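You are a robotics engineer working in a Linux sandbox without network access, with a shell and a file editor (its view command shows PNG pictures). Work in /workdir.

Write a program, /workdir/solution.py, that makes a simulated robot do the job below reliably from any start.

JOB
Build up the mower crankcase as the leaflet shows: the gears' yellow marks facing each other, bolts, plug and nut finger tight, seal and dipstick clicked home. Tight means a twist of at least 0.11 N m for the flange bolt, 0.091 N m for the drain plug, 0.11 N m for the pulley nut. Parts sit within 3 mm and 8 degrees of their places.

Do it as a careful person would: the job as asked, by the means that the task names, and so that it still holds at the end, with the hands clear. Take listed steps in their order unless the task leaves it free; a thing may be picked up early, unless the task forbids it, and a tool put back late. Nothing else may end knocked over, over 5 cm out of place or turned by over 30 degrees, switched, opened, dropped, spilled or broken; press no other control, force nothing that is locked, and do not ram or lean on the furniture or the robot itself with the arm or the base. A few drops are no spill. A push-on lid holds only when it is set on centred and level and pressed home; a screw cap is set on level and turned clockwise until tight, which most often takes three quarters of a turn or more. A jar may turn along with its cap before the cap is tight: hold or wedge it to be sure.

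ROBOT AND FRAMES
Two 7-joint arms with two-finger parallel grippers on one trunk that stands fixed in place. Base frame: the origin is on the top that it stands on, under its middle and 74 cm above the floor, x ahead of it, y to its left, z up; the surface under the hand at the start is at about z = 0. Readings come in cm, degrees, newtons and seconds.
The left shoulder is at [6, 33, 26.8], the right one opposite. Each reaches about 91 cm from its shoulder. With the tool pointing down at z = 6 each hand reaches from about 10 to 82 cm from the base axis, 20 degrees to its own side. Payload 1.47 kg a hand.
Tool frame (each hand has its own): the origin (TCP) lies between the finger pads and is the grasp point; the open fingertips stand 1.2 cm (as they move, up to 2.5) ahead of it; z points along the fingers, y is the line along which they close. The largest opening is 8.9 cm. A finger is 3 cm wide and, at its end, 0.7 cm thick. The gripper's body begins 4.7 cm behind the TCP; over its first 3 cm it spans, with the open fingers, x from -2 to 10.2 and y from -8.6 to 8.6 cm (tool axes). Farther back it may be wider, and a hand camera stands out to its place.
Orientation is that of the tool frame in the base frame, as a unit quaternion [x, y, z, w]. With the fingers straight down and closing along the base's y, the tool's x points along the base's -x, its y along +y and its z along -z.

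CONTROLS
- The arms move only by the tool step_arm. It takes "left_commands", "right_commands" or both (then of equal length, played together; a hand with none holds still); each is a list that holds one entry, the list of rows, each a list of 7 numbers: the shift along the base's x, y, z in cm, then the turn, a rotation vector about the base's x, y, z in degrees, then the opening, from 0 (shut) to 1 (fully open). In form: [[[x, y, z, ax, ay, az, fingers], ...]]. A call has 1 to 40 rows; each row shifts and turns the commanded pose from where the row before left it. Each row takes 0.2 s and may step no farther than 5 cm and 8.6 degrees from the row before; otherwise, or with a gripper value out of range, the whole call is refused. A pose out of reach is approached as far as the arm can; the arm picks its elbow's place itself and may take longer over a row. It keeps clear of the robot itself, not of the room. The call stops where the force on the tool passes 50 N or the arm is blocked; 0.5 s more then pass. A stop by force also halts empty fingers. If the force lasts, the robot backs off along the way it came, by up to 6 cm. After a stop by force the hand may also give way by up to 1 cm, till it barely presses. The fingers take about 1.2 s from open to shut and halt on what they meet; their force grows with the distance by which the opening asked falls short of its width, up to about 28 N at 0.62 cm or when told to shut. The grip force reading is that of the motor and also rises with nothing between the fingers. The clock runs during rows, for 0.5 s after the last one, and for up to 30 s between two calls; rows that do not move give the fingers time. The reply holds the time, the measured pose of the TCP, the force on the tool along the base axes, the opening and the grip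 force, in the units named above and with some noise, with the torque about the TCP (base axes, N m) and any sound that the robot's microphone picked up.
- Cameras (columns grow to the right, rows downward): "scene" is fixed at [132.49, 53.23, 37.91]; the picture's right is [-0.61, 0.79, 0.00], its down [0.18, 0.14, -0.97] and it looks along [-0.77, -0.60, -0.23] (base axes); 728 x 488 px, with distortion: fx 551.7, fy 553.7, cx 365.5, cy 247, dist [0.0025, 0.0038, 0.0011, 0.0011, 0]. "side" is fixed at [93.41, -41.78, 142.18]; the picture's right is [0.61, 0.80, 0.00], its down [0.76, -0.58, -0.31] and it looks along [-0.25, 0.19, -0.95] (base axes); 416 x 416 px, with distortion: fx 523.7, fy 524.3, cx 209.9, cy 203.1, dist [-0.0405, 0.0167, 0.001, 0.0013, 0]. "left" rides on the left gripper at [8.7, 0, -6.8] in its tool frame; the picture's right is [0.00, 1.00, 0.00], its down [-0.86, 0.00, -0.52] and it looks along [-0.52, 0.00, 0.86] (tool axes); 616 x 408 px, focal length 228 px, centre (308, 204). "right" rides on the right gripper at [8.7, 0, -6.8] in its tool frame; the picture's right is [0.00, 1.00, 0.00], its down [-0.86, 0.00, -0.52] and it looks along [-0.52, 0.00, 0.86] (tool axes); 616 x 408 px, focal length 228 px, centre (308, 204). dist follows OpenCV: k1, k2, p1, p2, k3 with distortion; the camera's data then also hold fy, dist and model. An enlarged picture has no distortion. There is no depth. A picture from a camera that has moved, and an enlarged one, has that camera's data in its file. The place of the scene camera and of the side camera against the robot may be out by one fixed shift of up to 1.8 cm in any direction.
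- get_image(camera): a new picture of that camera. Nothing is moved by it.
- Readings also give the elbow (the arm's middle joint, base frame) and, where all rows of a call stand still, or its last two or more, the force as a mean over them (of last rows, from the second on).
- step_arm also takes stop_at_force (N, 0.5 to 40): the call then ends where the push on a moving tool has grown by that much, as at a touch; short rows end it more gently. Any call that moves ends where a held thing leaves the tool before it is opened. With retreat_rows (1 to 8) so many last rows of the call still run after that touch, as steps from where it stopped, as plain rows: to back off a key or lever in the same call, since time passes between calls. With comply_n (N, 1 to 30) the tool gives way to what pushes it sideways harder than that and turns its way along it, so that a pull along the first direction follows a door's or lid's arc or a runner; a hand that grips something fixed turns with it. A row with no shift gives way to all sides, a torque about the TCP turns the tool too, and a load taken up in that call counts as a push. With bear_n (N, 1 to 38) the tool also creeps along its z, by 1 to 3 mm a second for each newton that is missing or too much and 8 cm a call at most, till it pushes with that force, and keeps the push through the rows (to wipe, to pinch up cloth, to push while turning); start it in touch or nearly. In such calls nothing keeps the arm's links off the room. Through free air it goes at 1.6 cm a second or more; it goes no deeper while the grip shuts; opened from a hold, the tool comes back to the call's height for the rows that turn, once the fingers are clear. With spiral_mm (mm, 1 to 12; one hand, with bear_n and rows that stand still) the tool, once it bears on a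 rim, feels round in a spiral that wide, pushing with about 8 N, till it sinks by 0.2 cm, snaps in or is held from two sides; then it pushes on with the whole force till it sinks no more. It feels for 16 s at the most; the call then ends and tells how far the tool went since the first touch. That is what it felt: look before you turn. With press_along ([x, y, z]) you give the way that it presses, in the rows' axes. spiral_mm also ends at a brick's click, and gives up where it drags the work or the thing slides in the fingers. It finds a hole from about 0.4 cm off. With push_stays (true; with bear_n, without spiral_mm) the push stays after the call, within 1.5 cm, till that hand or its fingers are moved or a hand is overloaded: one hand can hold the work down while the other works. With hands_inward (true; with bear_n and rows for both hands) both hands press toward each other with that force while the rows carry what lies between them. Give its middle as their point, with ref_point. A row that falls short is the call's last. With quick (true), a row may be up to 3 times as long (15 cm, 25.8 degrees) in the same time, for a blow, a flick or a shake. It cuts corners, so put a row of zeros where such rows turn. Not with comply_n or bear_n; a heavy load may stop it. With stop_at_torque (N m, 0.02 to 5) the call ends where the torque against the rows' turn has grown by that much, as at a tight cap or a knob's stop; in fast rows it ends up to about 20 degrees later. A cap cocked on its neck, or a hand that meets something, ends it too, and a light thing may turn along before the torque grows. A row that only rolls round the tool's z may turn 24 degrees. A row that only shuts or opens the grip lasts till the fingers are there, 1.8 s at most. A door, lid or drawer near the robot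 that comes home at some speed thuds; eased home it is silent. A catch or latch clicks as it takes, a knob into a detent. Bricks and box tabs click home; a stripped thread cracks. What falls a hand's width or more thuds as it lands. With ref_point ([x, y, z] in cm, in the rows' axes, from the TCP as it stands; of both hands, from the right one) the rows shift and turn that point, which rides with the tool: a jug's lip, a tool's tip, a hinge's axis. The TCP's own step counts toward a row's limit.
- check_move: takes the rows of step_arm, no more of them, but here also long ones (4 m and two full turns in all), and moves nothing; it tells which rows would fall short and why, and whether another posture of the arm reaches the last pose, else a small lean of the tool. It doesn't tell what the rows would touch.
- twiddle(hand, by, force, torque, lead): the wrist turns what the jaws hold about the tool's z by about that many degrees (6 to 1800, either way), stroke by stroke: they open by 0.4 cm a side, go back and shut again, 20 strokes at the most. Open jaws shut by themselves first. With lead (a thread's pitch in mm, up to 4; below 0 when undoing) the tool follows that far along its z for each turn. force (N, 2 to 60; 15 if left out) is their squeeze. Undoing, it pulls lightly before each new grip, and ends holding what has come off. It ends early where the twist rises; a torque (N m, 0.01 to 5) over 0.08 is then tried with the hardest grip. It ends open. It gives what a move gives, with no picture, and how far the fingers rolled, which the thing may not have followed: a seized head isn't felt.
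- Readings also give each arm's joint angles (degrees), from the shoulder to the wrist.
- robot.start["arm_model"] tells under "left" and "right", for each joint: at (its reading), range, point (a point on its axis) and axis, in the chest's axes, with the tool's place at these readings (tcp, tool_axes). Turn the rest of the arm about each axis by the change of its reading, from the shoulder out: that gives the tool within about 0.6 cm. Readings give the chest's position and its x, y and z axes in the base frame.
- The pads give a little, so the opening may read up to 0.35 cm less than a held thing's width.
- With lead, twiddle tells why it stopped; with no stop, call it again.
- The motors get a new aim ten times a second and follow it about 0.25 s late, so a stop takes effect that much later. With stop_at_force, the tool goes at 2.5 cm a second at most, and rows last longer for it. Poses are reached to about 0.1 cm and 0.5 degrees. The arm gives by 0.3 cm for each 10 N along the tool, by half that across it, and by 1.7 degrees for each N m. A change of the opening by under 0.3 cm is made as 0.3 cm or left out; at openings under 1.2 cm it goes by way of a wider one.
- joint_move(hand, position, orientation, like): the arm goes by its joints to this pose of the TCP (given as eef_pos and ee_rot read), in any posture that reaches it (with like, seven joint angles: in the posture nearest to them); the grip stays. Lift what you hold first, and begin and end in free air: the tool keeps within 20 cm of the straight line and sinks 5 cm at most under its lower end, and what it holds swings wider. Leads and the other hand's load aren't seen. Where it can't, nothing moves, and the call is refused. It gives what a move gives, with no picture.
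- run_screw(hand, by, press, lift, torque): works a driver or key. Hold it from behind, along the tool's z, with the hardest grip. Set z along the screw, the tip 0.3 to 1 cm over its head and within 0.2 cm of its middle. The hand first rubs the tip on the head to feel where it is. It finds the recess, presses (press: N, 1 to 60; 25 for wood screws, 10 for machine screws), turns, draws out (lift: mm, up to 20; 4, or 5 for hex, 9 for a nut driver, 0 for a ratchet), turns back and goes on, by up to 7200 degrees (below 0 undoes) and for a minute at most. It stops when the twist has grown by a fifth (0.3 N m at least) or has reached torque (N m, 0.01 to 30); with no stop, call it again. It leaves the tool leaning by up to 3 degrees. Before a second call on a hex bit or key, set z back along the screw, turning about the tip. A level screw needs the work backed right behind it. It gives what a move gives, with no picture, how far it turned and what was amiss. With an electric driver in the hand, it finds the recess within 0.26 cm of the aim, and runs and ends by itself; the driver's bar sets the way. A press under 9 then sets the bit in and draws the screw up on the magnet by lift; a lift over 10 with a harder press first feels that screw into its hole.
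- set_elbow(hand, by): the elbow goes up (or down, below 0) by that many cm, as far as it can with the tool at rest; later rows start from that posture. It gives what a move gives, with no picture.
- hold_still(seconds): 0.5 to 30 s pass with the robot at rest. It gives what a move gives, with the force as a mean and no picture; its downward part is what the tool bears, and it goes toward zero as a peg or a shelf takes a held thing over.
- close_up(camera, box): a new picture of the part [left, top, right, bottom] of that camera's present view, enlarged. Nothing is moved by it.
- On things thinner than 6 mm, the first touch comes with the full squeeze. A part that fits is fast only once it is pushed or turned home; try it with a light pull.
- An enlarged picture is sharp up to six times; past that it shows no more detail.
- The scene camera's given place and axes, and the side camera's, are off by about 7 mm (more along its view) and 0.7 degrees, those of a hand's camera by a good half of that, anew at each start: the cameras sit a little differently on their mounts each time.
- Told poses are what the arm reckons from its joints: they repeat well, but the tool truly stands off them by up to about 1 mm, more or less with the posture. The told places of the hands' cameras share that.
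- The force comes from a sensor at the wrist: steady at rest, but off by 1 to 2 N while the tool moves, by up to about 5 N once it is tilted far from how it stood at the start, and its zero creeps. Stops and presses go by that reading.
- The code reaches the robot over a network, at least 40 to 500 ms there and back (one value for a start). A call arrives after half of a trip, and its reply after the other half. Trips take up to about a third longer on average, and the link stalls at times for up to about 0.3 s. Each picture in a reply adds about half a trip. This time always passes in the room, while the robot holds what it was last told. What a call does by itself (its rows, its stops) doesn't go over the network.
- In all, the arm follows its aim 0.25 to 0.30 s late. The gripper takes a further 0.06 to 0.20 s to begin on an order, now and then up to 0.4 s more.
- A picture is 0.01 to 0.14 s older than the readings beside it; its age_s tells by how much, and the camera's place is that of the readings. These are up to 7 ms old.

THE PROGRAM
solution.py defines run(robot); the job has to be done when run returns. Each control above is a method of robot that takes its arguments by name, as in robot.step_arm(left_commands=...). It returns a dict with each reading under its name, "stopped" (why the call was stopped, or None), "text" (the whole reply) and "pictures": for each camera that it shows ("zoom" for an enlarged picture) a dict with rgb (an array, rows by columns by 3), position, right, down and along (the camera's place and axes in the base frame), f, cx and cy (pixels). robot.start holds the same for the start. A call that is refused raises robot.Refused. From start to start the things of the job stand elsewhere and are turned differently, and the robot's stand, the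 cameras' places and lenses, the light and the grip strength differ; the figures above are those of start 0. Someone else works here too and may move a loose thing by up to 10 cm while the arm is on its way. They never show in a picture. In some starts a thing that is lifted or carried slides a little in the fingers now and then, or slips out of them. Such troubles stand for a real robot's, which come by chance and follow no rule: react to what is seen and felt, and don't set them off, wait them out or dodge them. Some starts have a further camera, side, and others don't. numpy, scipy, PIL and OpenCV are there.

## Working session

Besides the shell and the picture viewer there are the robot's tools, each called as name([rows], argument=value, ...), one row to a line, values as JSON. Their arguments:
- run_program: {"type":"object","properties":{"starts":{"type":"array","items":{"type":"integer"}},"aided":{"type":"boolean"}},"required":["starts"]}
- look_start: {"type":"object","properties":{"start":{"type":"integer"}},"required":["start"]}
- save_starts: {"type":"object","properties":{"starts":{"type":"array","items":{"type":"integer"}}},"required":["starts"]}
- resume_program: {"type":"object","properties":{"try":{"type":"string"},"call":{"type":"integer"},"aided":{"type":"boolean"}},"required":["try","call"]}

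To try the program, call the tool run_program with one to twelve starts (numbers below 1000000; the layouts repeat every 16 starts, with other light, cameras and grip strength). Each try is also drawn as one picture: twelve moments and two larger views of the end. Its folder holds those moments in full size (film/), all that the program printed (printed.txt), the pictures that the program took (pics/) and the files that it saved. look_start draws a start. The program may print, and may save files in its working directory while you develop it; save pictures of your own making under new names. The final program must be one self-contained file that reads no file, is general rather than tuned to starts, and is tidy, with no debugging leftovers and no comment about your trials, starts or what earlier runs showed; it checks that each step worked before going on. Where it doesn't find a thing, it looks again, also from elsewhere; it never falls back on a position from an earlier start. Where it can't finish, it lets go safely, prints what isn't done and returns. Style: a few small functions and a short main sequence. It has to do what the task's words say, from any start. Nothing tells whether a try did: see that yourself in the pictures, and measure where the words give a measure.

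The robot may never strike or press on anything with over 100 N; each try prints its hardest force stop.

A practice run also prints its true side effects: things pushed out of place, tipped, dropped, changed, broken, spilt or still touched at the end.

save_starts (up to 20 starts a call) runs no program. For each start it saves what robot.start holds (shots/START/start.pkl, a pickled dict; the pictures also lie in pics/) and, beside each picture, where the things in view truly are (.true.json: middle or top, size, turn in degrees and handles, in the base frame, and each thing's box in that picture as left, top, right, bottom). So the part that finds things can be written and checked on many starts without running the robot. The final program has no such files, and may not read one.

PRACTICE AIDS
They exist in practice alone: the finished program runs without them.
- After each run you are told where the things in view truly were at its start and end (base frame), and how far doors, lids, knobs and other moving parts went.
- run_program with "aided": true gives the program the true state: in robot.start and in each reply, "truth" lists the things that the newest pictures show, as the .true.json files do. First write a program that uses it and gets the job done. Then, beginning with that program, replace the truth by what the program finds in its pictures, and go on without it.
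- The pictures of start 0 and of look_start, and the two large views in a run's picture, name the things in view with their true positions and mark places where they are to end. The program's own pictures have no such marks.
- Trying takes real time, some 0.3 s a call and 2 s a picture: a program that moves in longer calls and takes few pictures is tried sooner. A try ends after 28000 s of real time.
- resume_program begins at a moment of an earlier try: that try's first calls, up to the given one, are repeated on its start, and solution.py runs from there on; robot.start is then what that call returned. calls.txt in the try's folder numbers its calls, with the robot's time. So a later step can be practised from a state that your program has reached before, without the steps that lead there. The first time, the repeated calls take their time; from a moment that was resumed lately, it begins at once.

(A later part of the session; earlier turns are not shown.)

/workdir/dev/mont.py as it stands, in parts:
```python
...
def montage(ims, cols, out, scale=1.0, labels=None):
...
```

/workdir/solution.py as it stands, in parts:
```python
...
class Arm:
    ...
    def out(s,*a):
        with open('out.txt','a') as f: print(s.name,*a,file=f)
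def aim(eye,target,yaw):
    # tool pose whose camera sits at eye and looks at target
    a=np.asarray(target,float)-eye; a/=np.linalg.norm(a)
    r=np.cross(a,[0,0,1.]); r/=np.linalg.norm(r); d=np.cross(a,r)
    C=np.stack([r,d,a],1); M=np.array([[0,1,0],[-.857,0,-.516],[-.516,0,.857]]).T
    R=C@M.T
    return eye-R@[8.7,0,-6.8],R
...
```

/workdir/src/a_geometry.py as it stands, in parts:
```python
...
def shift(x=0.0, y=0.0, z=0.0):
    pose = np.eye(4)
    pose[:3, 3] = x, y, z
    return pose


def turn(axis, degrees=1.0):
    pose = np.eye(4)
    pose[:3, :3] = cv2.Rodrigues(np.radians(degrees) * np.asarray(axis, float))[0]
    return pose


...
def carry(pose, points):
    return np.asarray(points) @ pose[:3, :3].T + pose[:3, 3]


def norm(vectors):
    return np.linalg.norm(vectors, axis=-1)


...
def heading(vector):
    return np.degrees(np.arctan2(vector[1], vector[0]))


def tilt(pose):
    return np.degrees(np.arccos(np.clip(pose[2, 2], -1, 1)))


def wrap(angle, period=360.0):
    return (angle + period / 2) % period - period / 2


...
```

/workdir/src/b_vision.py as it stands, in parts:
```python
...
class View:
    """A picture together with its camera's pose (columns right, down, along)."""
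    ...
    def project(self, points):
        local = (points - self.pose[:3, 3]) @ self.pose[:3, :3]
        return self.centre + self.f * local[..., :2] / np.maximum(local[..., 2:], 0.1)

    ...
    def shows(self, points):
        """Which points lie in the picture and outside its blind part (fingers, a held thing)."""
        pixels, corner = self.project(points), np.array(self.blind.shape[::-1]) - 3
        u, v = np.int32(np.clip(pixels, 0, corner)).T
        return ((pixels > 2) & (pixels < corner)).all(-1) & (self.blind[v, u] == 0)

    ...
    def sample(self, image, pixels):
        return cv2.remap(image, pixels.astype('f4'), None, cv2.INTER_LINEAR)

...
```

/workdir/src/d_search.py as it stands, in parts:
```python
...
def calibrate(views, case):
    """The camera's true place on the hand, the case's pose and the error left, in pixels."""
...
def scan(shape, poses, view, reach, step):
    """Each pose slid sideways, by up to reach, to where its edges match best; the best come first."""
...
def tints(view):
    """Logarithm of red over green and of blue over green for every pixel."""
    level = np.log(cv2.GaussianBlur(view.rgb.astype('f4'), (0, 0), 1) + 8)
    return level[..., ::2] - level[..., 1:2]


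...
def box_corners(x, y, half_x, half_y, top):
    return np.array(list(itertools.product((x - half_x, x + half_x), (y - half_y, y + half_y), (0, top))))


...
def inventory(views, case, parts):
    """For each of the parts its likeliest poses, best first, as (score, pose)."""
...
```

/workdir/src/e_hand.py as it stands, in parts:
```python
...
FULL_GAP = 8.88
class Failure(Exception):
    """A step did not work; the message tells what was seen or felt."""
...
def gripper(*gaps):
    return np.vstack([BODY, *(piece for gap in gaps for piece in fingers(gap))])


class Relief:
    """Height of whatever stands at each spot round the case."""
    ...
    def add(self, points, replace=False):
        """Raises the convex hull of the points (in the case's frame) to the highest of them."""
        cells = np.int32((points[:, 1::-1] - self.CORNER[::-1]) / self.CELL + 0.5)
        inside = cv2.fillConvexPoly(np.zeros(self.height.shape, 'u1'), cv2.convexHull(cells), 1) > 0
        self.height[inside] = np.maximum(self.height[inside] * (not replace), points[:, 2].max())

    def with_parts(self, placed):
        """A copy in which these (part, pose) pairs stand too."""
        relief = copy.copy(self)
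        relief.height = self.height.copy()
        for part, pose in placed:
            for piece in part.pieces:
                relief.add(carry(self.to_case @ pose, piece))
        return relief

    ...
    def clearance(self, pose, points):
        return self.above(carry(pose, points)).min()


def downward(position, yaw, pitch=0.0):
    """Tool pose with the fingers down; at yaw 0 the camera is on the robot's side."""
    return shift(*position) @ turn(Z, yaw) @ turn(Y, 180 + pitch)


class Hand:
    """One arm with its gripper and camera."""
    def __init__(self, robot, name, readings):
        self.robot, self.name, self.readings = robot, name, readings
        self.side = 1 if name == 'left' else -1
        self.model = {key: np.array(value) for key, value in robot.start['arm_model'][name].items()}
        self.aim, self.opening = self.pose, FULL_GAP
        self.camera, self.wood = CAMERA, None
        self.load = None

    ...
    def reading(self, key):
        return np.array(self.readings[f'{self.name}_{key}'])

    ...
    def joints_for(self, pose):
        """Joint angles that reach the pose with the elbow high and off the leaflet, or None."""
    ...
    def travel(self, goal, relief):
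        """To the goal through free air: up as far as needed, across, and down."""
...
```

```bash
cd /workdir; cat > /tmp/v.py <<'E'
import sys; sys.path.insert(0,'/workdir/dev')
from lib import *
log=pickle.load(open('/workdir/data/survey6.pkl','rb'))
print([(p['hand'],p['tag'],p['pos'].round().tolist(),round(p['f'])) for p in log])
T=[p for p in log if p['tag']=='tile']
montage([p['rgb'][...,::-1] for p in T],3,'/tmp/m.png')
E
python3 /tmp/v.py; ls runs/002_start0/pics runs/003_start0/pics | head -60; cat runs/007_start0/calls.txt | head
```

```text
[('left', 'cal', [49.0, 10.0, 24.0], 584), ('left', 'cal', [49.0, 10.0, 24.0], 467), ('left', 'cal', [49.0, 10.0, 24.0], 587), ('left', 'cal', [49.0, 10.0, 24.0], 467), ('left', 'cal', [49.0, 25.0, 30.0], 701), ('left', 'tile', [55.0, 22.0, 32.0], 683), ('left', 'tile', [35.0, 22.0, 32.0], 683), ('left', 'tile', [35.0, 45.0, 32.0], 683), ('left', 'tile', [54.0, 45.0, 32.0], 683), ('right', 'cal', [49.0, 10.0, 24.0], 582), ('right', 'cal', [49.0, 10.0, 24.0], 464), ('right', 'cal', [49.0, 10.0, 24.0], 584), ('right', 'cal', [49.0, 10.0, 24.0], 462), ('right', 'cal', [49.0, -5.0, 30.0], 701), ('right', 'tile', [55.0, -2.0, 32.0], 683), ('right', 'tile', [35.0, -2.0, 32.0], 683), ('right', 'tile', [35.0, -25.0, 32.0], 683), ('right', 'tile', [54.0, -25.0, 32.0], 678)]
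runs/002_start0/pics:
000_left.json
000_left.png
000_right.json
000_right.png
000_scene.json
000_scene.png
000_side.json
000_side.png
001_zoom.json
001_zoom.png
002_zoom.json
002_zoom.png
003_zoom.json
003_zoom.png
004_zoom.json
004_zoom.png
005_zoom.json
005_zoom.png
006_zoom.json
006_zoom.png
007_zoom.json
007_zoom.png

runs/003_start0/pics:
000_left.json
000_left.png
000_right.json
000_right.png
000_scene.json
000_scene.png
000_side.json
000_side.png
003_left.json
003_left.png
004_zoom.json
004_zoom.png
005_zoom.json
005_zoom.png
008_left.json
008_left.png
009_zoom.json
009_zoom.png
011_left.json
011_left.png
012_zoom.json
012_zoom.png
013_zoom.json
013_zoom.png
016_left.json
016_left.png
017_zoom.json
017_zoom.png
018_zoom.json
018_zoom.png
022_zoom.json
022_zoom.png
024_zoom.json
024_zoom.png
026_zoom.json
1 2.5 s joint_move
2 4.8 s joint_move
3 7.7 s joint_move
4 10.0 s joint_move
5 11.7 s step_arm
6 11.9 s close_up
7 12.3 s close_up
8 14.1 s step_arm
9 14.3 s close_up
10 14.6 s close_up
```

View /tmp/m.png

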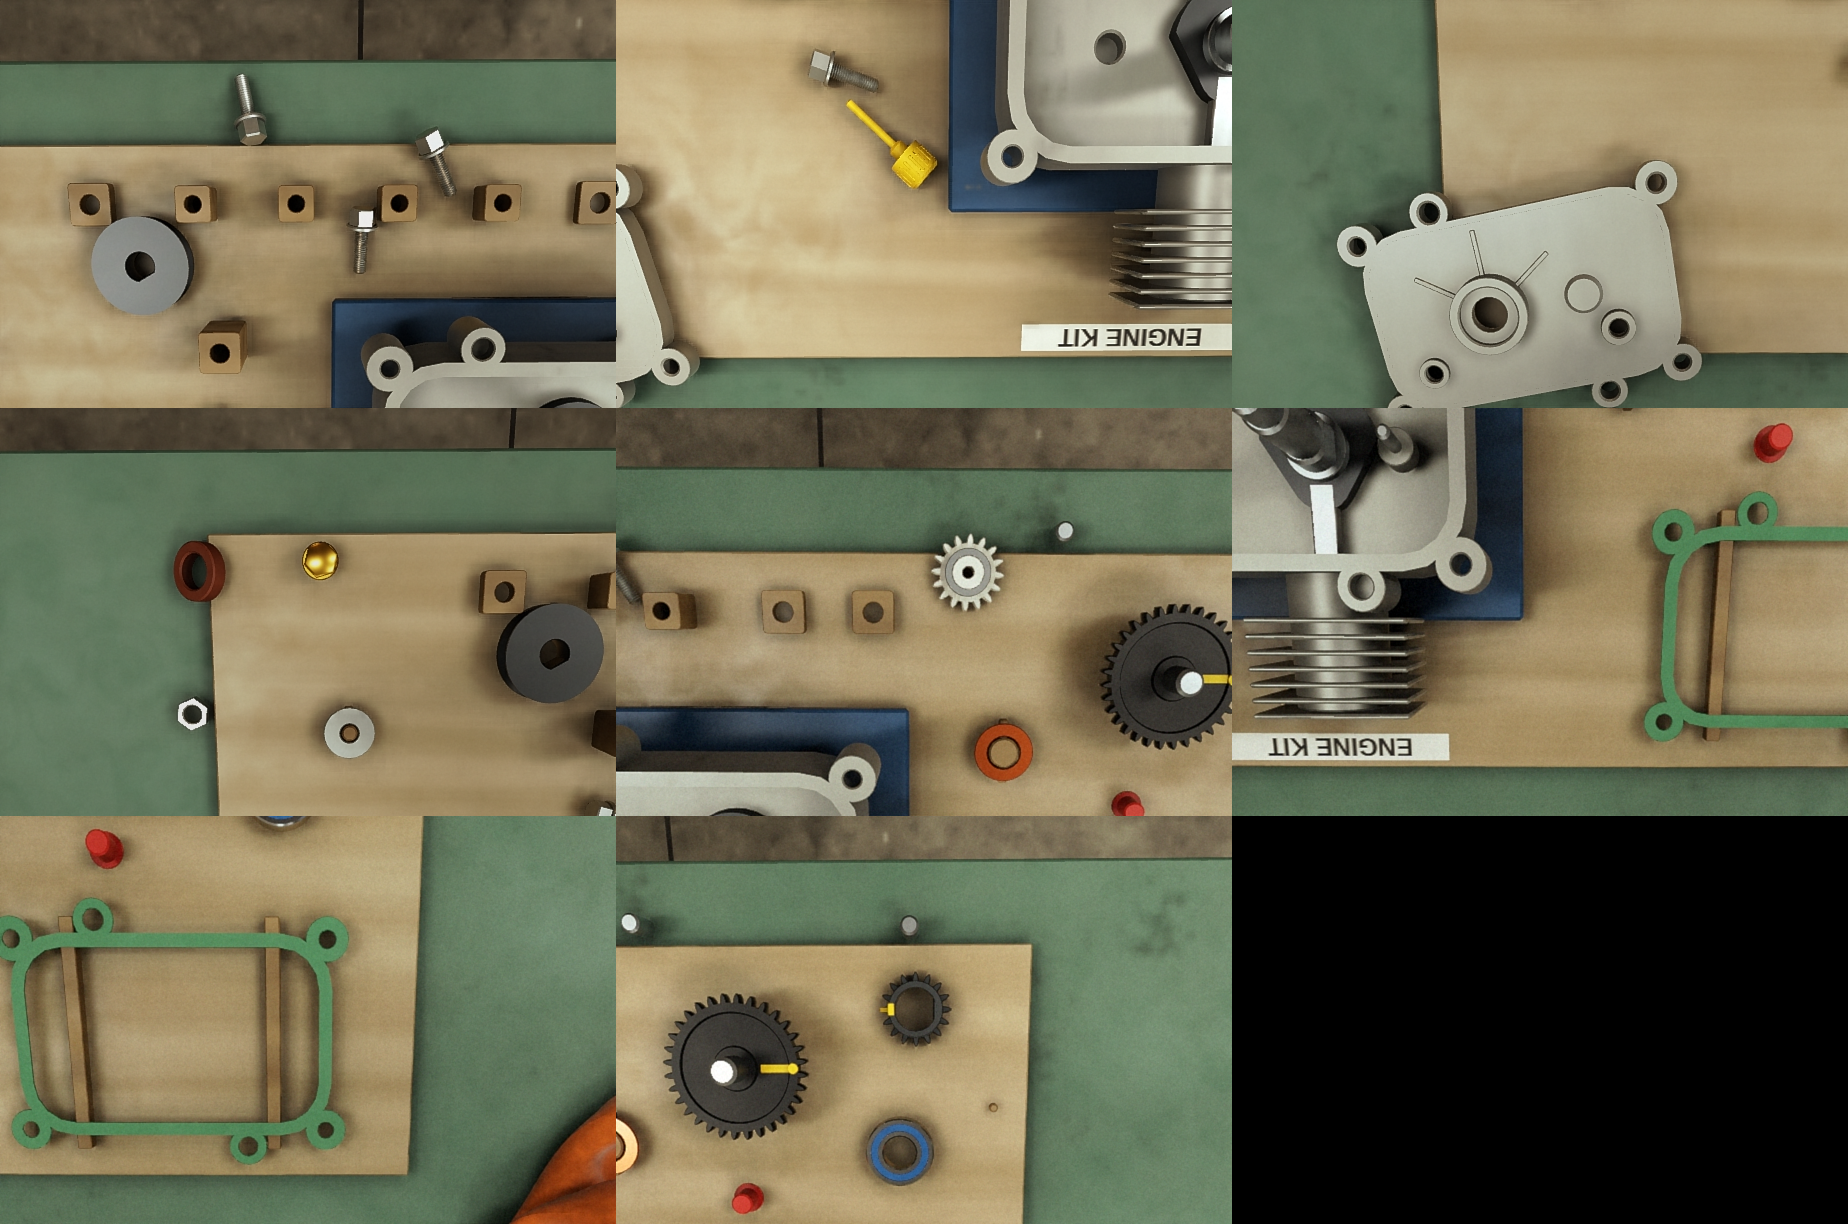

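```bash
cd /workdir; cat dev/e4.py; python3 - <<'E'
import pickle,numpy as np
for st in range(16):
    s=pickle.load(open(f'/workdir/shots/{st}/start.pkl','rb'))
    print(st,s['left_eef_pos'],s['left_ee_rot'],s['right_eef_pos'],s['right_ee_rot'],s['chest position'],np.round(s['chest axes'][0],4).tolist(),list(s['pictures']), round(s['pictures']['left']['f'],1))
print(s['arm_model']['left'])
print([k for k in s])
E
```

```text
def run(robot):
    log=[]
    L,R=Arm(robot,'left',log),Arm(robot,'right',log)
    R.jm([42,-45,30],down(-150))
    r=L.jm([49,-10,24],down(180)); L.out(r['text'])
    def probe(A,tag):
        r=A.note(robot.hold_still(seconds=.5)); A.out(tag,r['time_s'],A.pos,r[A.name+'_ee_rot'],r[A.name+'_ft_force'])
    for i in range(3): probe(L,'hold')
    for d in ([.05,0,0],[.05,0,0],[0,.03,0],[0,.03,0],[0,0,-.05],[-.1,-.06,.05],[0,0,-3],[0,0,3]):
        r=L.step([[*d,0,0,0,1]]); L.out('step',d,r['time_s'],L.pos); probe(L,' hold'); probe(L,' hold')
    for g in (.5,.2,.1,.05,0,.15,1):
        r=L.step([[0,0,0,0,0,0,g]]); L.out('grip',g,r['time_s'],r['left_finger_gap'],r['left_gripper_force'])
    # crankshaft from the side
    for yaw in (90,270,180):
        d=rot([0,0,1],yaw)@[1,0,0]
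        L.jm(np.array([49,-11.5,21])-d*6,down(yaw)); L.look([49,-11.5,10],13,'shaft')
    # gripper seen by the other hand
    Rl=rot([1,0,0],-45)@down(90); Rr=rot([1,0,0],45)@down(-90)
    L.jm([50,15,28],down(90)); R.jm([50,-12,26],down(90-360,20))
    for yaw in (90,180):
        L.jm([50,10,22],down(yaw))
        for g in (1,.45,.12):
            L.grip=g; L.step([[0,0,0,0,0,0,g]]); R.look(L.pos+[0,0,3],22,'grip'); log[-1].update(other=(L.pos,L.R,L.last['left_finger_gap']))
    R.look(L.pos+[0,0,-1],7,'grip'); log[-1].update(other=(L.pos,L.R,L.last['left_finger_gap']))
    L.jm([50,10,22],down(270)); R.look(L.pos+[0,0,3],22,'grip'); log[-1].update(other=(L.pos,L.R,L.last['left_finger_gap']))
    R.look(L.pos+[0,0,-1],7,'grip'); log[-1].update(other=(L.pos,L.R,L.last['left_finger_gap']))
    # hands close together
    P=np.array([52,0,24.]); Rl=rot([1,0,0],-45)@down(270); Rr=rot([1,0,0],45)@down(90)
    R.jm(P-Rr[:,2]*10,Rr); L.jm(P-Rl[:,2]*2.0+Rr[:,2]*1.8,Rl); R.grip=.3
    for d in (6,4,3,2.5):
        r=R.goto(P-Rr[:,2]*d,Rr,stop_at_force=5); R.out('near',d,R.pos-(P-Rr[:,2]*d),r['stopped'],r['right_ft_force'])
    R.out(r['text'])
    R.shot(tag='ho'); L.shot(tag='ho'); robot.close_up(camera='scene',box=[250,50,550,250])
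    pickle.dump(log,open('log.pkl','wb'))
0 [50.74, 9.08, 29.33] [-0.001, 1.0, 0.0, 0.0] [34.64, -30.65, 33.38] [0.0, 1.0, 0.0, -0.001] [0.0, -0.0, 26.79] [1.0, 0.0004, 0.0] ['scene', 'right', 'left', 'side'] 227.6
1 [35.89, 15.74, 35.48] [0.0, 1.0, 0.0, 0.0] [37.34, -11.8, 32.07] [0.0, 1.0, 0.0, -0.001] [0.01, 0.01, 26.8] [1.0, 0.0004, 0.0] ['scene', 'right', 'left', 'side'] 227.6
2 [37.19, 12.23, 33.64] [0.001, 1.0, -0.001, 0.001] [35.33, -16.86, 35.65] [0.0, 1.0, 0.0, 0.0] [-0.02, -0.0, 26.81] [1.0, 0.0, 0.0] ['scene', 'right', 'left', 'side'] 227.6
3 [43.05, 17.04, 30.27] [0.0, 1.0, 0.0, 0.0] [35.0, -17.54, 35.57] [0.0, 1.0, 0.0, 0.0] [0.02, 0.01, 26.79] [1.0, 0.0, 0.0] ['scene', 'right', 'left', 'side'] 227.6
4 [36.05, 15.28, 31.53] [0.0, 1.0, 0.0, 0.001] [35.77, -16.03, 35.88] [0.001, 1.0, 0.0, 0.0] [-0.01, 0.01, 26.81] [1.0, 0.0, 0.0] ['scene', 'right', 'left', 'side'] 227.6
5 [38.62, 6.69, 35.2] [0.0, 1.0, 0.0, 0.0] [32.6, -21.77, 37.19] [0.0, 1.0, 0.0, 0.0] [0.0, -0.01, 26.79] [1.0, 0.0004, 0.0] ['scene', 'right', 'left', 'side'] 227.6
6 [33.61, 20.08, 37.92] [-0.001, 1.0, 0.0, -0.001] [36.45, -14.4, 34.17] [0.001, 1.0, 0.0, 0.001] [0.01, 0.0, 26.81] [1.0, 0.0004, 0.0] ['scene', 'right', 'left', 'side'] 227.6
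7 [41.2, 20.97, 32.4] [0.001, 1.0, 0.001, -0.001] [36.54, -14.17, 31.66] [0.0, 1.0, 0.0, 0.001] [-0.0, 0.01, 26.8] [1.0, 0.0004, 0.0] ['scene', 'right', 'left', 'side'] 227.6
8 [37.63, 10.87, 34.16] [0.0, 1.0, 0.0, 0.001] [37.74, -26.83, 34.95] [-0.001, 1.0, 0.0, 0.001] [0.0, -0.01, 26.8] [1.0, 0.0004, 0.0] ['scene', 'right', 'left', 'side'] 227.6
9 [38.39, 7.88, 32.8] [0.0, 1.0, 0.001, 0.0] [36.87, -27.92, 36.84] [-0.001, 1.0, 0.001, 0.0] [-0.01, 0.01, 26.78] [1.0, 0.0004, 0.0] ['scene', 'right', 'left', 'side'] 227.6
10 [40.23, 22.86, 28.65] [-0.001, 1.0, -0.001, -0.001] [37.98, -9.44, 36.51] [-0.001, 1.0, 0.0, 0.0] [-0.0, 0.01, 26.8] [1.0, 0.0004, 0.0] ['scene', 'right', 'left', 'side'] 227.6
11 [42.62, 18.03, 28.96] [0.0, 1.0, 0.0, 0.0] [35.89, -15.78, 37.29] [0.001, 1.0, 0.0, 0.0] [-0.0, 0.01, 26.81] [1.0, 0.0, 0.0] ['scene', 'right', 'left', 'side'] 227.6
12 [40.47, 22.5, 30.77] [0.0, 1.0, 0.0, 0.0] [54.99, -33.08, 30.77] [0.001, 1.0, 0.0, 0.0] [0.0, 0.0, 26.81] [1.0, 0.0, 0.0] ['scene', 'right', 'left', 'side'] 227.6
13 [37.26, 12.07, 34.44] [0.0, 1.0, 0.0, 0.0] [37.07, -12.66, 38.05] [0.0, 1.0, 0.0, 0.001] [0.01, -0.0, 26.8] [1.0, 0.0, 0.0] ['scene', 'right', 'left', 'side'] 227.6
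14 [31.76, 4.37, 38.61] [-0.001, 1.0, 0.001, 0.0] [41.36, -34.26, 30.92] [0.0, 1.0, 0.0, 0.0] [0.01, 0.03, 26.8] [1.0, 0.0004, 0.0] ['scene', 'right', 'left', 'side'] 227.6
15 [46.23, 2.31, 32.83] [-0.001, 1.0, 0.0, 0.001] [36.98, -27.81, 33.16] [0.0, 1.0, 0.001, 0.0] [-0.0, 0.01, 26.81] [1.0, 0.0004, 0.0] ['scene', 'right', 'left', 'side'] 227.6
{'at': [26.55, 5.4, 11.49, 94.16, -1.12, 80.48, -141.77], 'range': [[-175.0, 175.0], [-116.0, 118.0], [-175.0, 175.0], [-3.0, 181.0], [-175.0, 175.0], [-95.0, 178.0], [-175.0, 175.0]], 'point': [[6.0, 33.0, 0.0], [6.0, 33.0, 0.0], [8.47, 31.77, 29.17], [12.58, 28.54, 28.69], [40.23, 6.99, 30.71], [40.23, 6.99, 30.71], [46.22, 2.29, 21.01]], 'axis': [[0.0, 0.0, -1.0], [0.447, 0.8945, 0.0], [-0.0842, 0.0421, -0.9956], [0.6155, 0.788, -0.0188], [-0.7755, 0.6096, 0.1643], [0.6181, 0.7861, 0.0005], [-0.0012, 0.0003, 1.0]], 'slides': [False, False, False, False, False, False, False], 'tcp': [46.24, 2.29, 6.03], 'tool_axes': [[-1.0, -0.0009, -0.0012], [-0.0009, 1.0, -0.0003], [0.0012, -0.0003, -1.0]]}
['stopped', 'text', 'time_s', 'left_eef_pos', 'left_ee_rot', 'left_ft_force', 'left_ft_torque', 'left_finger_gap', 'left_gripper_force', 'left_joint angles', 'left_elbow', 'right_eef_pos', 'right_ee_rot', 'right_ft_force', 'right_ft_torque', 'right_finger_gap', 'right_gripper_force', 'right_joint angles', 'right_elbow', 'chest position', 'chest axes', 'pictures', 'arm_model']
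```

```bash
cd /workdir
cat > src/f_bench.py <<'E'


# ---------------------------------------------------------------- the bench

class Thing:
    """One part and its pose."""

    def __init__(self, part, pose):
        self.part, self.pose = part, pose

    @property
    def middle(self):
        return carry(self.pose, self.part.middle)

    @property
    def points(self):
        return carry(self.pose, self.part.points)


class Bench:
    """Both hands, the case, the parts that lie about and those that are built in."""

    def __init__(self, robot):
        readings = dict(robot.start)
        self.hands = [Hand(robot, name, readings) for name in ('left', 'right')]
        self.case, self.loose, self.built = shift(50), [], []
        self.ground = Relief(self.case)

    def relief(self, without=None):
        return self.ground.with_parts(thing for thing in self.loose + self.built if thing is not without)

    def other(self, hand):
        return self.hands[hand is self.hands[0]]

    def park(self, hand):
        if hand.aim[1, 3] * hand.side < 47 or hand.aim[2, 3] < 25:
            hand.travel(downward((44, 48 * hand.side, 30), 180), self.relief())

    def bring(self, hand, goal):
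        """Takes the hand to the goal after the other one has made room."""
        self.park(self.other(hand))
        hand.travel(goal, self.relief())

    def get_bearings(self):
        """Finds the case and, on it, how each camera really sits on its hand."""
        for hand in self.hands:
            self.bring(hand, downward((44, 5 * hand.side, 32), 180, 15))
            view = hand.look(box_corners(50, 0, 12, 24, 0) + RIM * Z)
            case = scan(CASE, [shift(50) @ turn(Z, yaw) for yaw in range(-12, 13, 3)], view, 16, 0.3)[0]
            views = [(hand.pose, view)]
            for yaw in (90, 270):
                self.bring(hand, downward(case[:3, 3] + 24 * Z, yaw))
                views.append((hand.pose, hand.look(carry(case, CASE.marks[:, :3]), 1.5)))
            hand.camera, hand.case, error = calibrate(views, case)
            if error > 1.5:
                raise Failure('the crankcase was not found')
            self.case, self.ground = hand.case, Relief(hand.case)

    def survey(self):
        """Looks the whole board over and notes where the parts lie that are still to go in."""
        views, board = [], carry(self.case, np.mgrid[-15:16, -40:41, 1:2].reshape(3, -1).T)
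        for hand in self.hands[::-1]:
            tiles = []
            for x, y in ((11.5, 12), (-8.5, 12), (-8.5, 35), (10.5, 35)):
                middle = carry(self.case, (x, y * hand.side, 0))
                self.bring(hand, downward(middle + (-6, 0, 32), 180, 15))
                tiles.append(hand.look(box_corners(*middle[:2], 11, 14, 0), 0))
            wood = [view.sample(tints(view), view.project(board[view.shows(board)])[None])[0] for view in tiles]
            for view in tiles:
                view.wood = hand.wood = np.median(np.vstack(wood), 0)
            views += tiles
        found = inventory(views, self.case, LARGEST_FIRST)
        self.loose = [Thing(part, pose) for part, poses in found.items() for _, pose in poses[:part.count]]

    def viewpoints(self, thing):
        """A hand and two poses for it, from which its camera sees the thing from above and aslant."""
        relief, open_hand = self.relief(), gripper(FULL_GAP)
        for height in np.arange(6, 25, 2) + 1.5 * thing.part.radius:
            for hand in sorted(self.hands, key=lambda hand: -hand.side * thing.middle[1]):
                now = heading(-hand.aim[:3, 0])
                for yaw in sorted(range(0, 360, 30), key=lambda yaw: abs(wrap(yaw - now))):
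                    aslant = downward(thing.middle + height * Z, yaw)
                    poses = [aslant @ turn(Y, 10) @ shift(-8), aslant]
                    if all(relief.clearance(pose, open_hand) > 2 and hand.joints_for(pose) is not None
                           for pose in poses):
                        return hand, poses
        raise Failure(f'no hand gets near the {thing.part.name}')
E
python3 - <<'E'
import re
s=open('/workdir/src/e_hand.py').read()
s=s.replace('''    def with_parts(self, placed):
        """A copy in which these (part, pose) pairs stand too."""''','''    def with_parts(self, things):
        """A copy in which these things stand too."""''').replace('''        for part, pose in placed:
            for piece in part.pieces:
                relief.add(carry(self.to_case @ pose, piece))''','''        for thing in things:
            for piece in thing.part.pieces:
                relief.add(carry(self.to_case @ thing.pose, piece))''')
s=s.replace("self.camera, self.wood = CAMERA, None","self.camera, self.case, self.wood = CAMERA, None, None")
open('/workdir/src/e_hand.py','w').write(s)
E
cat > dev/hooks.py <<'E'


# ================================================================ DEV HOOKS
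import pickle, sys, time, traceback
np.set_printoptions(precision=2, suppress=True, linewidth=200)
def say(*a):
    with open('out.txt', 'a') as f: print(*a, file=f)
def show(pose): return np.r_[pose[:3, 3], tilt(pose), heading(pose[:3, 2]), heading(pose[:3, 0])].round(2)
def who(skip=2):
    f, names = sys._getframe(skip), []
    while f and len(names) < 5 and f.f_code.co_name != 'run':
        names.append(f.f_code.co_name); f = f.f_back
    return '<'.join(n for n in names if n not in ('rows', 'move', '<listcomp>', '<genexpr>'))
COUNT = dict(call=0, view=0, fit=0, tag='')
_call, _look, _fit = Hand.call, Hand.look, fit
def call(self, control, **a):
    COUNT['call'] += 1
    try: r = _call(self, control, **a)
    except Failure as e:
        COUNT['call'] -= 1; say('  REFUSED', control, e); raise
    if control not in ('close_up', 'get_image'):
        o = {k: v for k, v in a.items() if not k.endswith('commands') and k not in ('hand', 'position', 'orientation', 'like')}
        n = [len(v[0]) for k, v in a.items() if k.endswith('commands')]
        extra = ' '.join(l for l in r['text'].split('\n') if not l.startswith(('left_', 'right_', 'time_s', 'chest')))
        say(f"  #{COUNT['call']} t={r['time_s']:.0f} {self.name[0]} {control}{n or ''} {o or ''} {who()} p={self.reading('eef_pos')} f={self.reading('ft_force')} g={self.gap} {extra[:400]}")
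    return r
def look(self, *a, **k):
    v = _look(self, *a, **k); v.number = COUNT['view']; COUNT['view'] += 1
    with open('views.pkl', 'ab') as f:
        pickle.dump(dict(kind='view', number=v.number, png=cv2.imencode('.png', v.rgb)[1], f=v.f, centre=v.centre, pose=v.pose, tool=self.pose, gap=self.gap,
                         hand=self.name, case=self.case, wood=self.wood, blind=cv2.imencode('.png', v.blind)[1], who=who(), tag=COUNT['tag'], call=COUNT['call']), f)
    say(f'  view {v.number} {who()} f={v.f:.0f}')
    return v
def keep(**k):
    with open('views.pkl', 'ab') as f: pickle.dump(k, f)
Hand.call, Hand.look = call, look
E
cat > dev/build.py <<'E'
import glob,sys
s=''.join(open(f).read() for f in sorted(glob.glob('/workdir/src/[a-z]_*.py')))
if len(sys.argv)>1:
    s+=open('/workdir/dev/hooks.py').read()
    for f in sys.argv[1:]: s+='\n'+open(f).read()
open('/workdir/solution.py','w').write(s); compile(s,'solution.py','exec'); print(len(s.split('\n')),'lines')
E
cat > dev/e6.py <<'E'
def run(robot):
    try:
        b=Bench(robot); b.get_bearings(); say('case',show(b.hands[0].case),show(b.hands[1].case))
        t=time.process_time(); b.survey(); say('survey cpu',time.process_time()-t)
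        keep(kind='loose',things=[(t.part.name,t.pose) for t in b.loose])
        done=[]
        for t in sorted(b.loose,key=lambda t:-t.middle[1]):
            if any(norm((t.middle-m)[:2])<1 for m in done): continue
            done.append(t.middle)
            try:
                hand,poses=b.viewpoints(t); COUNT['tag']=(t.part.name,t.pose); say(t.part.name,show(t.pose))
                for p in poses:
                    b.bring(hand,p); hand.look(t.points,1.0)
            except Failure as e: say('FAIL',e); print('FAIL',e)
    except Exception:
        say(traceback.format_exc()); print(traceback.format_exc()[-300:])
E
python3 dev/build.py dev/e6.py
```

```text
901 lines
```

run_program(starts=[0,4])

```text
start 0: the program ran to its end; ended at 231 s after 170 calls; force stops 0; side effects: none; picture: runs/008_start0/film.png
truly, at the start (base frame, cm): crank gear middle [64.8, -40.5, 1.9], turned -107.0 degrees; camshaft middle [55.0, -35.6, 4.0], turned 12.0 degrees; governor gear middle [61.9, -23.5, 1.7], turned 67.0 degrees; governor spool middle [46.5, -50.9, 1.9], turned 157.0 degrees; thrust washer middle [54.5, -26.5, 2.0], turned 90.0 degrees; crank bearing middle [63.8, -49.0, 1.6], turned 28.0 degrees; dowel pin middle [60.6, -17.8, 2.2], turned -38.0 degrees; dowel pin middle [66.4, -29.0, 1.2], turned -76.0 degrees; case gasket middle [41.5, -37.5, 2.1], turned 90.0 degrees; sump cover middle [42.9, 28.9, 2.6], turned -85.0 degrees; drive pulley middle [42.5, 10.8, 2.0], turned -102.0 degrees; pulley washer middle [54.5, 23.0, 2.1], turned 90.0 degrees; flange bolt middle [66.0, -7.2, 1.3], turned 35.0 degrees; flange bolt middle [63.5, -0.2, 1.7], turned 92.0 degrees; flange bolt middle [50.4, 4.9, 1.7], turned 30.0 degrees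; flange bolt middle [58.5, 8.6, 1.7], turned -57.0 degrees
truly, at the end (base frame, cm): crank gear middle [64.8, -40.5, 1.9], turned -107.0 degrees; camshaft middle [55.0, -35.6, 4.0], turned 12.0 degrees; governor gear middle [61.9, -23.5, 1.7], turned 67.0 degrees; governor spool middle [46.5, -50.9, 1.9], turned 157.0 degrees; thrust washer middle [54.5, -26.5, 2.0], turned 90.0 degrees; crank bearing middle [63.8, -49.0, 1.6], turned 28.0 degrees; dowel pin middle [60.6, -17.8, 2.2], turned -38.0 degrees; dowel pin middle [66.4, -29.0, 1.2], turned -76.0 degrees; case gasket middle [41.5, -37.5, 2.1], turned 90.0 degrees; sump cover middle [42.9, 28.9, 2.6], turned -85.0 degrees; drive pulley middle [42.5, 10.8, 2.0], turned -102.0 degrees; pulley washer middle [54.5, 23.0, 2.1], turned 90.0 degrees; flange bolt middle [66.0, -7.2, 1.3], turned 35.0 degrees; flange bolt middle [63.5, -0.2, 1.7], turned 92.0 degrees; flange bolt middle [50.4, 4.9, 1.7], turned 30.0 degrees; flange bolt middle [58.5, 8.6, 1.7], turned -57.0 degrees

start 4: the program ran to its end; ended at 233 s after 171 calls; force stops 0; side effects: none; picture: runs/008_start4/film.png
truly, at the start (base frame, cm): crank gear middle [62.0, -29.5, 1.9], turned 90.0 degrees; camshaft middle [62.2, -20.9, 4.0], turned -21.0 degrees; governor gear middle [62.0, -11.5, 1.7], turned 90.0 degrees; governor spool middle [51.9, -20.6, 1.9], turned 135.0 degrees; thrust washer middle [54.5, -11.5, 2.0], turned 90.0 degrees; crank bearing middle [54.0, -28.5, 1.6], turned 90.0 degrees; dowel pin middle [66.7, -6.6, 0.5], turned -90.0 degrees; dowel pin middle [62.3, 1.0, 2.2], turned 90.0 degrees; case gasket middle [41.5, -22.5, 2.1], turned 90.0 degrees; sump cover middle [38.3,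 37.3, 2.6], turned 97.0 degrees; drive pulley middle [55.3, 30.0, 2.0], turned 90.0 degrees; pulley washer middle [54.5, 38.0, 2.1], turned 90.0 degrees; flange bolt middle [65.8, 7.4, 1.3], turned -21.0 degrees; flange bolt middle [63.5, 3.7, 1.7], turned -104.0 degrees; flange bolt middle [37.1, 20.3, 1.7], turned -108.0 degrees; flange bolt middle [62.3, 23.5, 3.1], turned 90.0 degrees
truly, at the end (base frame, cm): crank gear middle [62.0, -29.5, 1.9], turned 90.0 degrees; camshaft middle [62.2, -20.9, 4.0], turned -21.0 degrees; governor gear middle [62.0, -11.5, 1.7], turned 90.0 degrees; governor spool middle [51.9, -20.6, 1.9], turned 135.0 degrees; thrust washer middle [54.5, -11.5, 2.0], turned 90.0 degrees; crank bearing middle [54.0, -28.5, 1.6], turned 90.0 degrees; dowel pin middle [66.7, -6.6, 0.5], turned -90.0 degrees; dowel pin middle [62.3, 1.0, 2.2], turned 90.0 degrees; case gasket middle [41.5, -22.5, 2.1], turned 90.0 degrees; sump cover middle [38.3, 37.3, 2.6], turned 97.0 degrees; drive pulley middle [55.3, 30.0, 2.0], turned 90.0 degrees; pulley washer middle [54.5, 38.0, 2.1], turned 90.0 degrees; flange bolt middle [65.8, 7.4, 1.3], turned -21.0 degrees; flange bolt middle [63.5, 3.7, 1.7], turned -104.0 degrees; flange bolt middle [37.1, 20.3, 1.7], turned -108.0 degrees; flange bolt middle [62.3, 23.5, 3.1], turned 90.0 degrees
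```

```bash
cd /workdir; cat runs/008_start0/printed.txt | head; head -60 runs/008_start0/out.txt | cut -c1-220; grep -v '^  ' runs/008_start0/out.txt
```

```text
  #1 t=3 r joint_move  swing<travel<park<bring<get_bearings p=[ 44.   -48.05  29.97] f=[ 0.  -0.4  0. ] g=8.88 
  #2 t=4 r step_arm[2]  go<travel<park p=[ 44.02 -48.    29.95] f=[-0.3 -0.3  0. ] g=8.88 right joints allow a turn about the tool's z of: [200.0, -160.0]
  #3 t=9 l joint_move  swing<travel<bring<get_bearings p=[44.01  4.96 31.98] f=[-0.1 -0.2  0. ] g=8.88 
  #4 t=10 l step_arm[2]  go<travel<bring p=[44.02  4.96 31.98] f=[-0.3 -0.1 -0.1] g=8.88 left joints allow a turn about the tool's z of: [220.0, -130.0]
  view 0 get_bearings f=335
  #6 t=14 l joint_move  swing<travel<bring<get_bearings p=[ 49.35 -10.61  24.  ] f=[-0.2 -0.1  0.2] g=8.88 
  #7 t=15 l step_arm[2]  go<travel<bring p=[ 49.34 -10.58  24.02] f=[ 0.  -0.2  0. ] g=8.88 left joints allow a turn about the tool's z of: [140.0, -230.0]
  view 1 get_bearings f=407
  #9 t=20 l joint_move  swing<travel<bring<get_bearings p=[ 49.25 -10.61  23.97] f=[-0.1  0.   0.1] g=8.88 
  #10 t=21 l step_arm[2]  go<travel<bring p=[ 49.26 -10.6   23.97] f=[0. 0. 0.] g=8.88 left joints allow a turn about the tool's z of: [330.0, -40.0]
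  view 2 get_bearings f=409
  #12 t=26 l joint_move  swing<travel<park<bring<get_bearings p=[43.96 48.01 29.97] f=[ 0.  -0.5  0. ] g=8.88 
  #13 t=27 l step_arm[2]  go<travel<park p=[43.98 48.03 29.97] f=[ 0.  -0.1 -0.1] g=8.88 left joints allow a turn about the tool's z of: [160.0, -200.0]
  #14 t=30 r joint_move  swing<travel<bring<get_bearings p=[44.05 -5.09 32.01] f=[-0.1 -0.1  0.2] g=8.88 
  #15 t=32 r step_arm[2]  go<travel<bring p=[43.97 -5.   32.  ] f=[ 0.  -0.1  0.4] g=8.88 right joints allow a turn about the tool's z of: [130.0, -220.0]
  view 3 get_bearings f=336
  #17 t=36 r joint_move  swing<travel<bring<get_bearings p=[ 49.28 -10.36  24.02] f=[-0.2 -0.2  0. ] g=8.88 
  #18 t=37 r step_arm[2]  go<travel<bring p=[ 49.27 -10.33  24.03] f=[0.  0.1 0. ] g=8.88 right joints allow a turn about the tool's z of: [50.0, -290.0]
  view 4 get_bearings f=411
  #20 t=42 r joint_move  swing<travel<bring<get_bearings p=[ 49.27 -10.33  23.94] f=[-0.2 -0.1 -0.2] g=8.88 
  #21 t=43 r step_arm[2]  go<travel<bring p=[ 49.27 -10.33  23.95] f=[0.1 0.  0. ] g=8.88 right joints allow a turn about the tool's z of: [230.0, -110.0]
  view 5 get_bearings f=407
case [ 49.51 -10.01   0.     0.     0.    -0.07] [ 49.48 -10.01   0.     0.     0.    -0.22]
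  #23 t=46 r joint_move  swing<travel<bring<survey p=[ 54.97 -22.06  31.94] f=[-0.3 -0.4  0.2] g=8.88 
  #24 t=47 r step_arm[2]  go<travel<bring p=[ 54.9  -22.06  32.03] f=[-0.1  0.   0. ] g=8.88 right joints allow a turn about the tool's z of: [160.0, -190.0]
  view 6 survey f=698
  #26 t=49 r joint_move  swing<travel<bring<survey p=[ 34.86 -21.98  31.99] f=[-0.4 -0.3  0.3] g=8.88 
  #27 t=50 r step_arm[2]  go<travel<bring p=[ 34.91 -21.98  32.  ] f=[ 0.2 -0.2  0.3] g=8.88 right joints allow a turn about the tool's z of: [200.0, -270.0]
  view 7 survey f=698
  #29 t=53 r joint_move  swing<travel<bring<survey p=[ 34.82 -45.03  31.98] f=[-0.1 -0.3  0.4] g=8.88 
  #30 t=54 r step_arm[2]  go<travel<bring p=[ 34.84 -44.97  31.99] f=[-0.2  0.   0.5] g=8.88 right joints allow a turn about the tool's z of: [270.0, -230.0]
  view 8 survey f=693
  #32 t=57 r joint_move  swing<travel<bring<survey p=[ 53.79 -45.15  32.01] f=[-0.4 -0.3  0.3] g=8.88 
  #33 t=59 r step_arm[2]  go<travel<bring p=[ 53.86 -45.06  32.02] f=[ 0.  -0.3  0.1] g=8.88 right joints allow a turn about the tool's z of: [190.0, -160.0]
  view 9 survey f=693
  #35 t=61 r step_arm[3]  go<travel<park p=[ 43.97 -48.01  30.01] f=[ 0.1 -0.4 -0.1] g=8.88 right joints allow a turn about the tool's z of: [200.0, -160.0]
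  #36 t=62 r step_arm[2]  go<travel<park p=[ 44.01 -48.01  29.99] f=[ 0.  -0.1  0.5] g=8.88 right joints allow a turn about the tool's z of: [200.0, -160.0]
  #37 t=64 l joint_move  swing<travel<bring<survey p=[55.    1.85 31.97] f=[ 0.  -0.5 -0.1] g=8.88 
  #38 t=65 l step_arm[2]  go<travel<bring p=[55.01  1.95 31.97] f=[-0.2 -0.1  0. ] g=8.88 left joints allow a turn about the tool's z of: [210.0, -140.0]
  view 10 survey f=693
  #40 t=67 l joint_move  swing<travel<bring<survey p=[34.96  1.99 31.98] f=[-0.2 -0.3 -0.1] g=8.88 
  #41 t=68 l step_arm[2]  go<travel<bring p=[35.03  2.04 32.  ] f=[-0.1 -0.1  0.2] g=8.88 left joints allow a turn about the tool's z of: [240.0, -160.0]
  view 11 survey f=693
  #43 t=71 l joint_move  swing<travel<bring<survey p=[35.12 25.05 31.98] f=[-0.1 -0.3 -0.1] g=8.88 
  #44 t=72 l step_arm[2]  go<travel<bring p=[35.12 25.04 31.97] f=[-0.2 -0.3 -0.1] g=8.88 left joints allow a turn about the tool's z of: [270.0, -200.0]
  view 12 survey f=693
  #46 t=74 l joint_move  swing<travel<bring<survey p=[54.13 24.93 31.98] f=[-0.2 -0.4  0. ] g=8.88 
  #47 t=75 l step_arm[2]  go<travel<bring p=[54.12 24.93 31.97] f=[-0.1 -0.4 -0.1] g=8.88 left joints allow a turn about the tool's z of: [190.0, -160.0]
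  view 13 survey f=688
survey cpu 15.381833036000002
bolt [  62.92   29.59    0.22    4.4  -106.92   18.03]
  #49 t=92 l joint_move  swing<travel<bring p=[54.96 29.45  7.99] f=[-0.2 -0.3 -0.3] g=8.88 
  #50 t=93 l step_arm[2]  go<travel<bring p=[54.97 29.46  8.01] f=[-0.2 -0.4 -0.1] g=8.88 left joints allow a turn about the tool's z of: [220.0, -210.0]
  view 14  f=1175
  #52 t=95 l joint_move  swing<travel<bring p=[62.89 29.48  9.37] f=[-0.3 -0.6  0. ] g=8.88 
  #53 t=96 l step_arm[2]  go<travel<bring p=[62.87 29.48  9.4 ] f=[-0.2 -0.5 -0.1] g=8.88 left joints allow a turn about the tool's z of: [210.0, -200.0]
  view 15  f=1290
cover [  42.99   28.85    1.08    0.27 -117.53 -175.23]
  #55 t=99 l joint_move  swing<travel<bring p=[35.11 28.89 23.69] f=[ 0.1 -0.1  0.1] g=8.88 
  #56 t=100 l step_arm[2]  go<travel<bring p=[35.12 28.88 23.69] f=[ 0.1 -0.2  0. ] g=8.88 left joints allow a turn about the tool's z of: [250.0, -210.0]
case [ 49.51 -10.01   0.     0.     0.    -0.07] [ 49.48 -10.01   0.     0.     0.    -0.22]
survey cpu 15.381833036000002
bolt [  62.92   29.59    0.22    4.4  -106.92   18.03]
cover [  42.99   28.85    1.08    0.27 -117.53 -175.23]
thrust washer [ 57.82  28.41  -0.02   3.91 156.82   0.04]
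drain plug [ 64.19  24.48   1.76   4.76 -42.52  19.76]
pulley washer [54.32 23.03  0.83  2.97 13.4  -0.05]
pulley [ 42.53  10.77   1.04   0.28   8.75 -55.95]
bolt [  59.01    9.43    4.56  173.64 -179.31 -148.39]
bolt [  51.      6.66    1.16   84.75 -103.62  -30.06]
dipstick [ 40.29   0.53   1.13  96.77  90.57 -89.66]
bolt [ 64.34  -0.78   4.76 173.01 -50.95 167.72]
nut [ 64.96  -7.09   1.    83.48 -45.66  20.07]
dowel [ 60.48 -17.46   1.38   8.89 -74.18   0.19]
crank gear [ 61.82 -23.48   1.07   1.28  56.71 123.17]
seal [ 54.24 -26.6    1.14  16.21  38.    44.83]
dowel [ 66.38 -29.05  -0.46   0.74   6.64  -0.03]
camshaft [ 55.   -35.43   1.04   0.54 -63.52 -66.75]
gasket [ 41.52 -37.39   2.03   0.23 -39.97  -0.21]
governor gear [  64.83  -40.37    1.7    11.39 -112.71   16.73]
bearing [ 63.81 -49.02   1.35   7.7  109.39  -0.31]
governor spool [  46.34  -50.63    2.43  179.16 -138.57 -179.97]
```

```bash
cd /workdir; cat >> dev/lib.py <<'E'
def records(run):
    out=[]
    with open(f'/workdir/runs/{run}/views.pkl','rb') as f:
        while True:
            try: out.append(pickle.load(f))
            except EOFError: return out
def toview(r):
    v=View(dict(rgb=cv2.imdecode(r['png'],1),f=r['f'],cx=r['centre'][0]+.5,cy=r['centre'][1]+.5),r['pose'])
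    v.blind=cv2.imdecode(r['blind'],0)
    for k in ('tool','gap','hand','case','wood','who','tag','number','call'): setattr(v,k,r[k])
    return v
def bgr(r): return cv2.imdecode(r['png'],1)[...,::-1]
def fitbox(im,w,h):
    s=min(w/im.shape[1],h/im.shape[0]); return cv2.resize(im,None,fx=s,fy=s,interpolation=cv2.INTER_AREA if s<1 else cv2.INTER_CUBIC)
E
cat > /tmp/v.py <<'E'
import sys; sys.path.insert(0,'/workdir/dev')
from lib import *
R=[r for r in records(sys.argv[1]) if r['kind']=='view'][14:]
montage([fitbox(bgr(r),300,260) for r in R],6,'/tmp/m.png',labels=[r['number'] for r in R])
print([(bgr(r).shape[:2],round(r['f'])) for r in R[:8]])
E
python3 /tmp/v.py 008_start0
```

```text
[((408, 616), 1175), ((408, 616), 1290), ((408, 616), 636), ((408, 616), 731), ((408, 616), 967), ((408, 616), 1366), ((408, 616), 1206), ((408, 616), 1361)]
```

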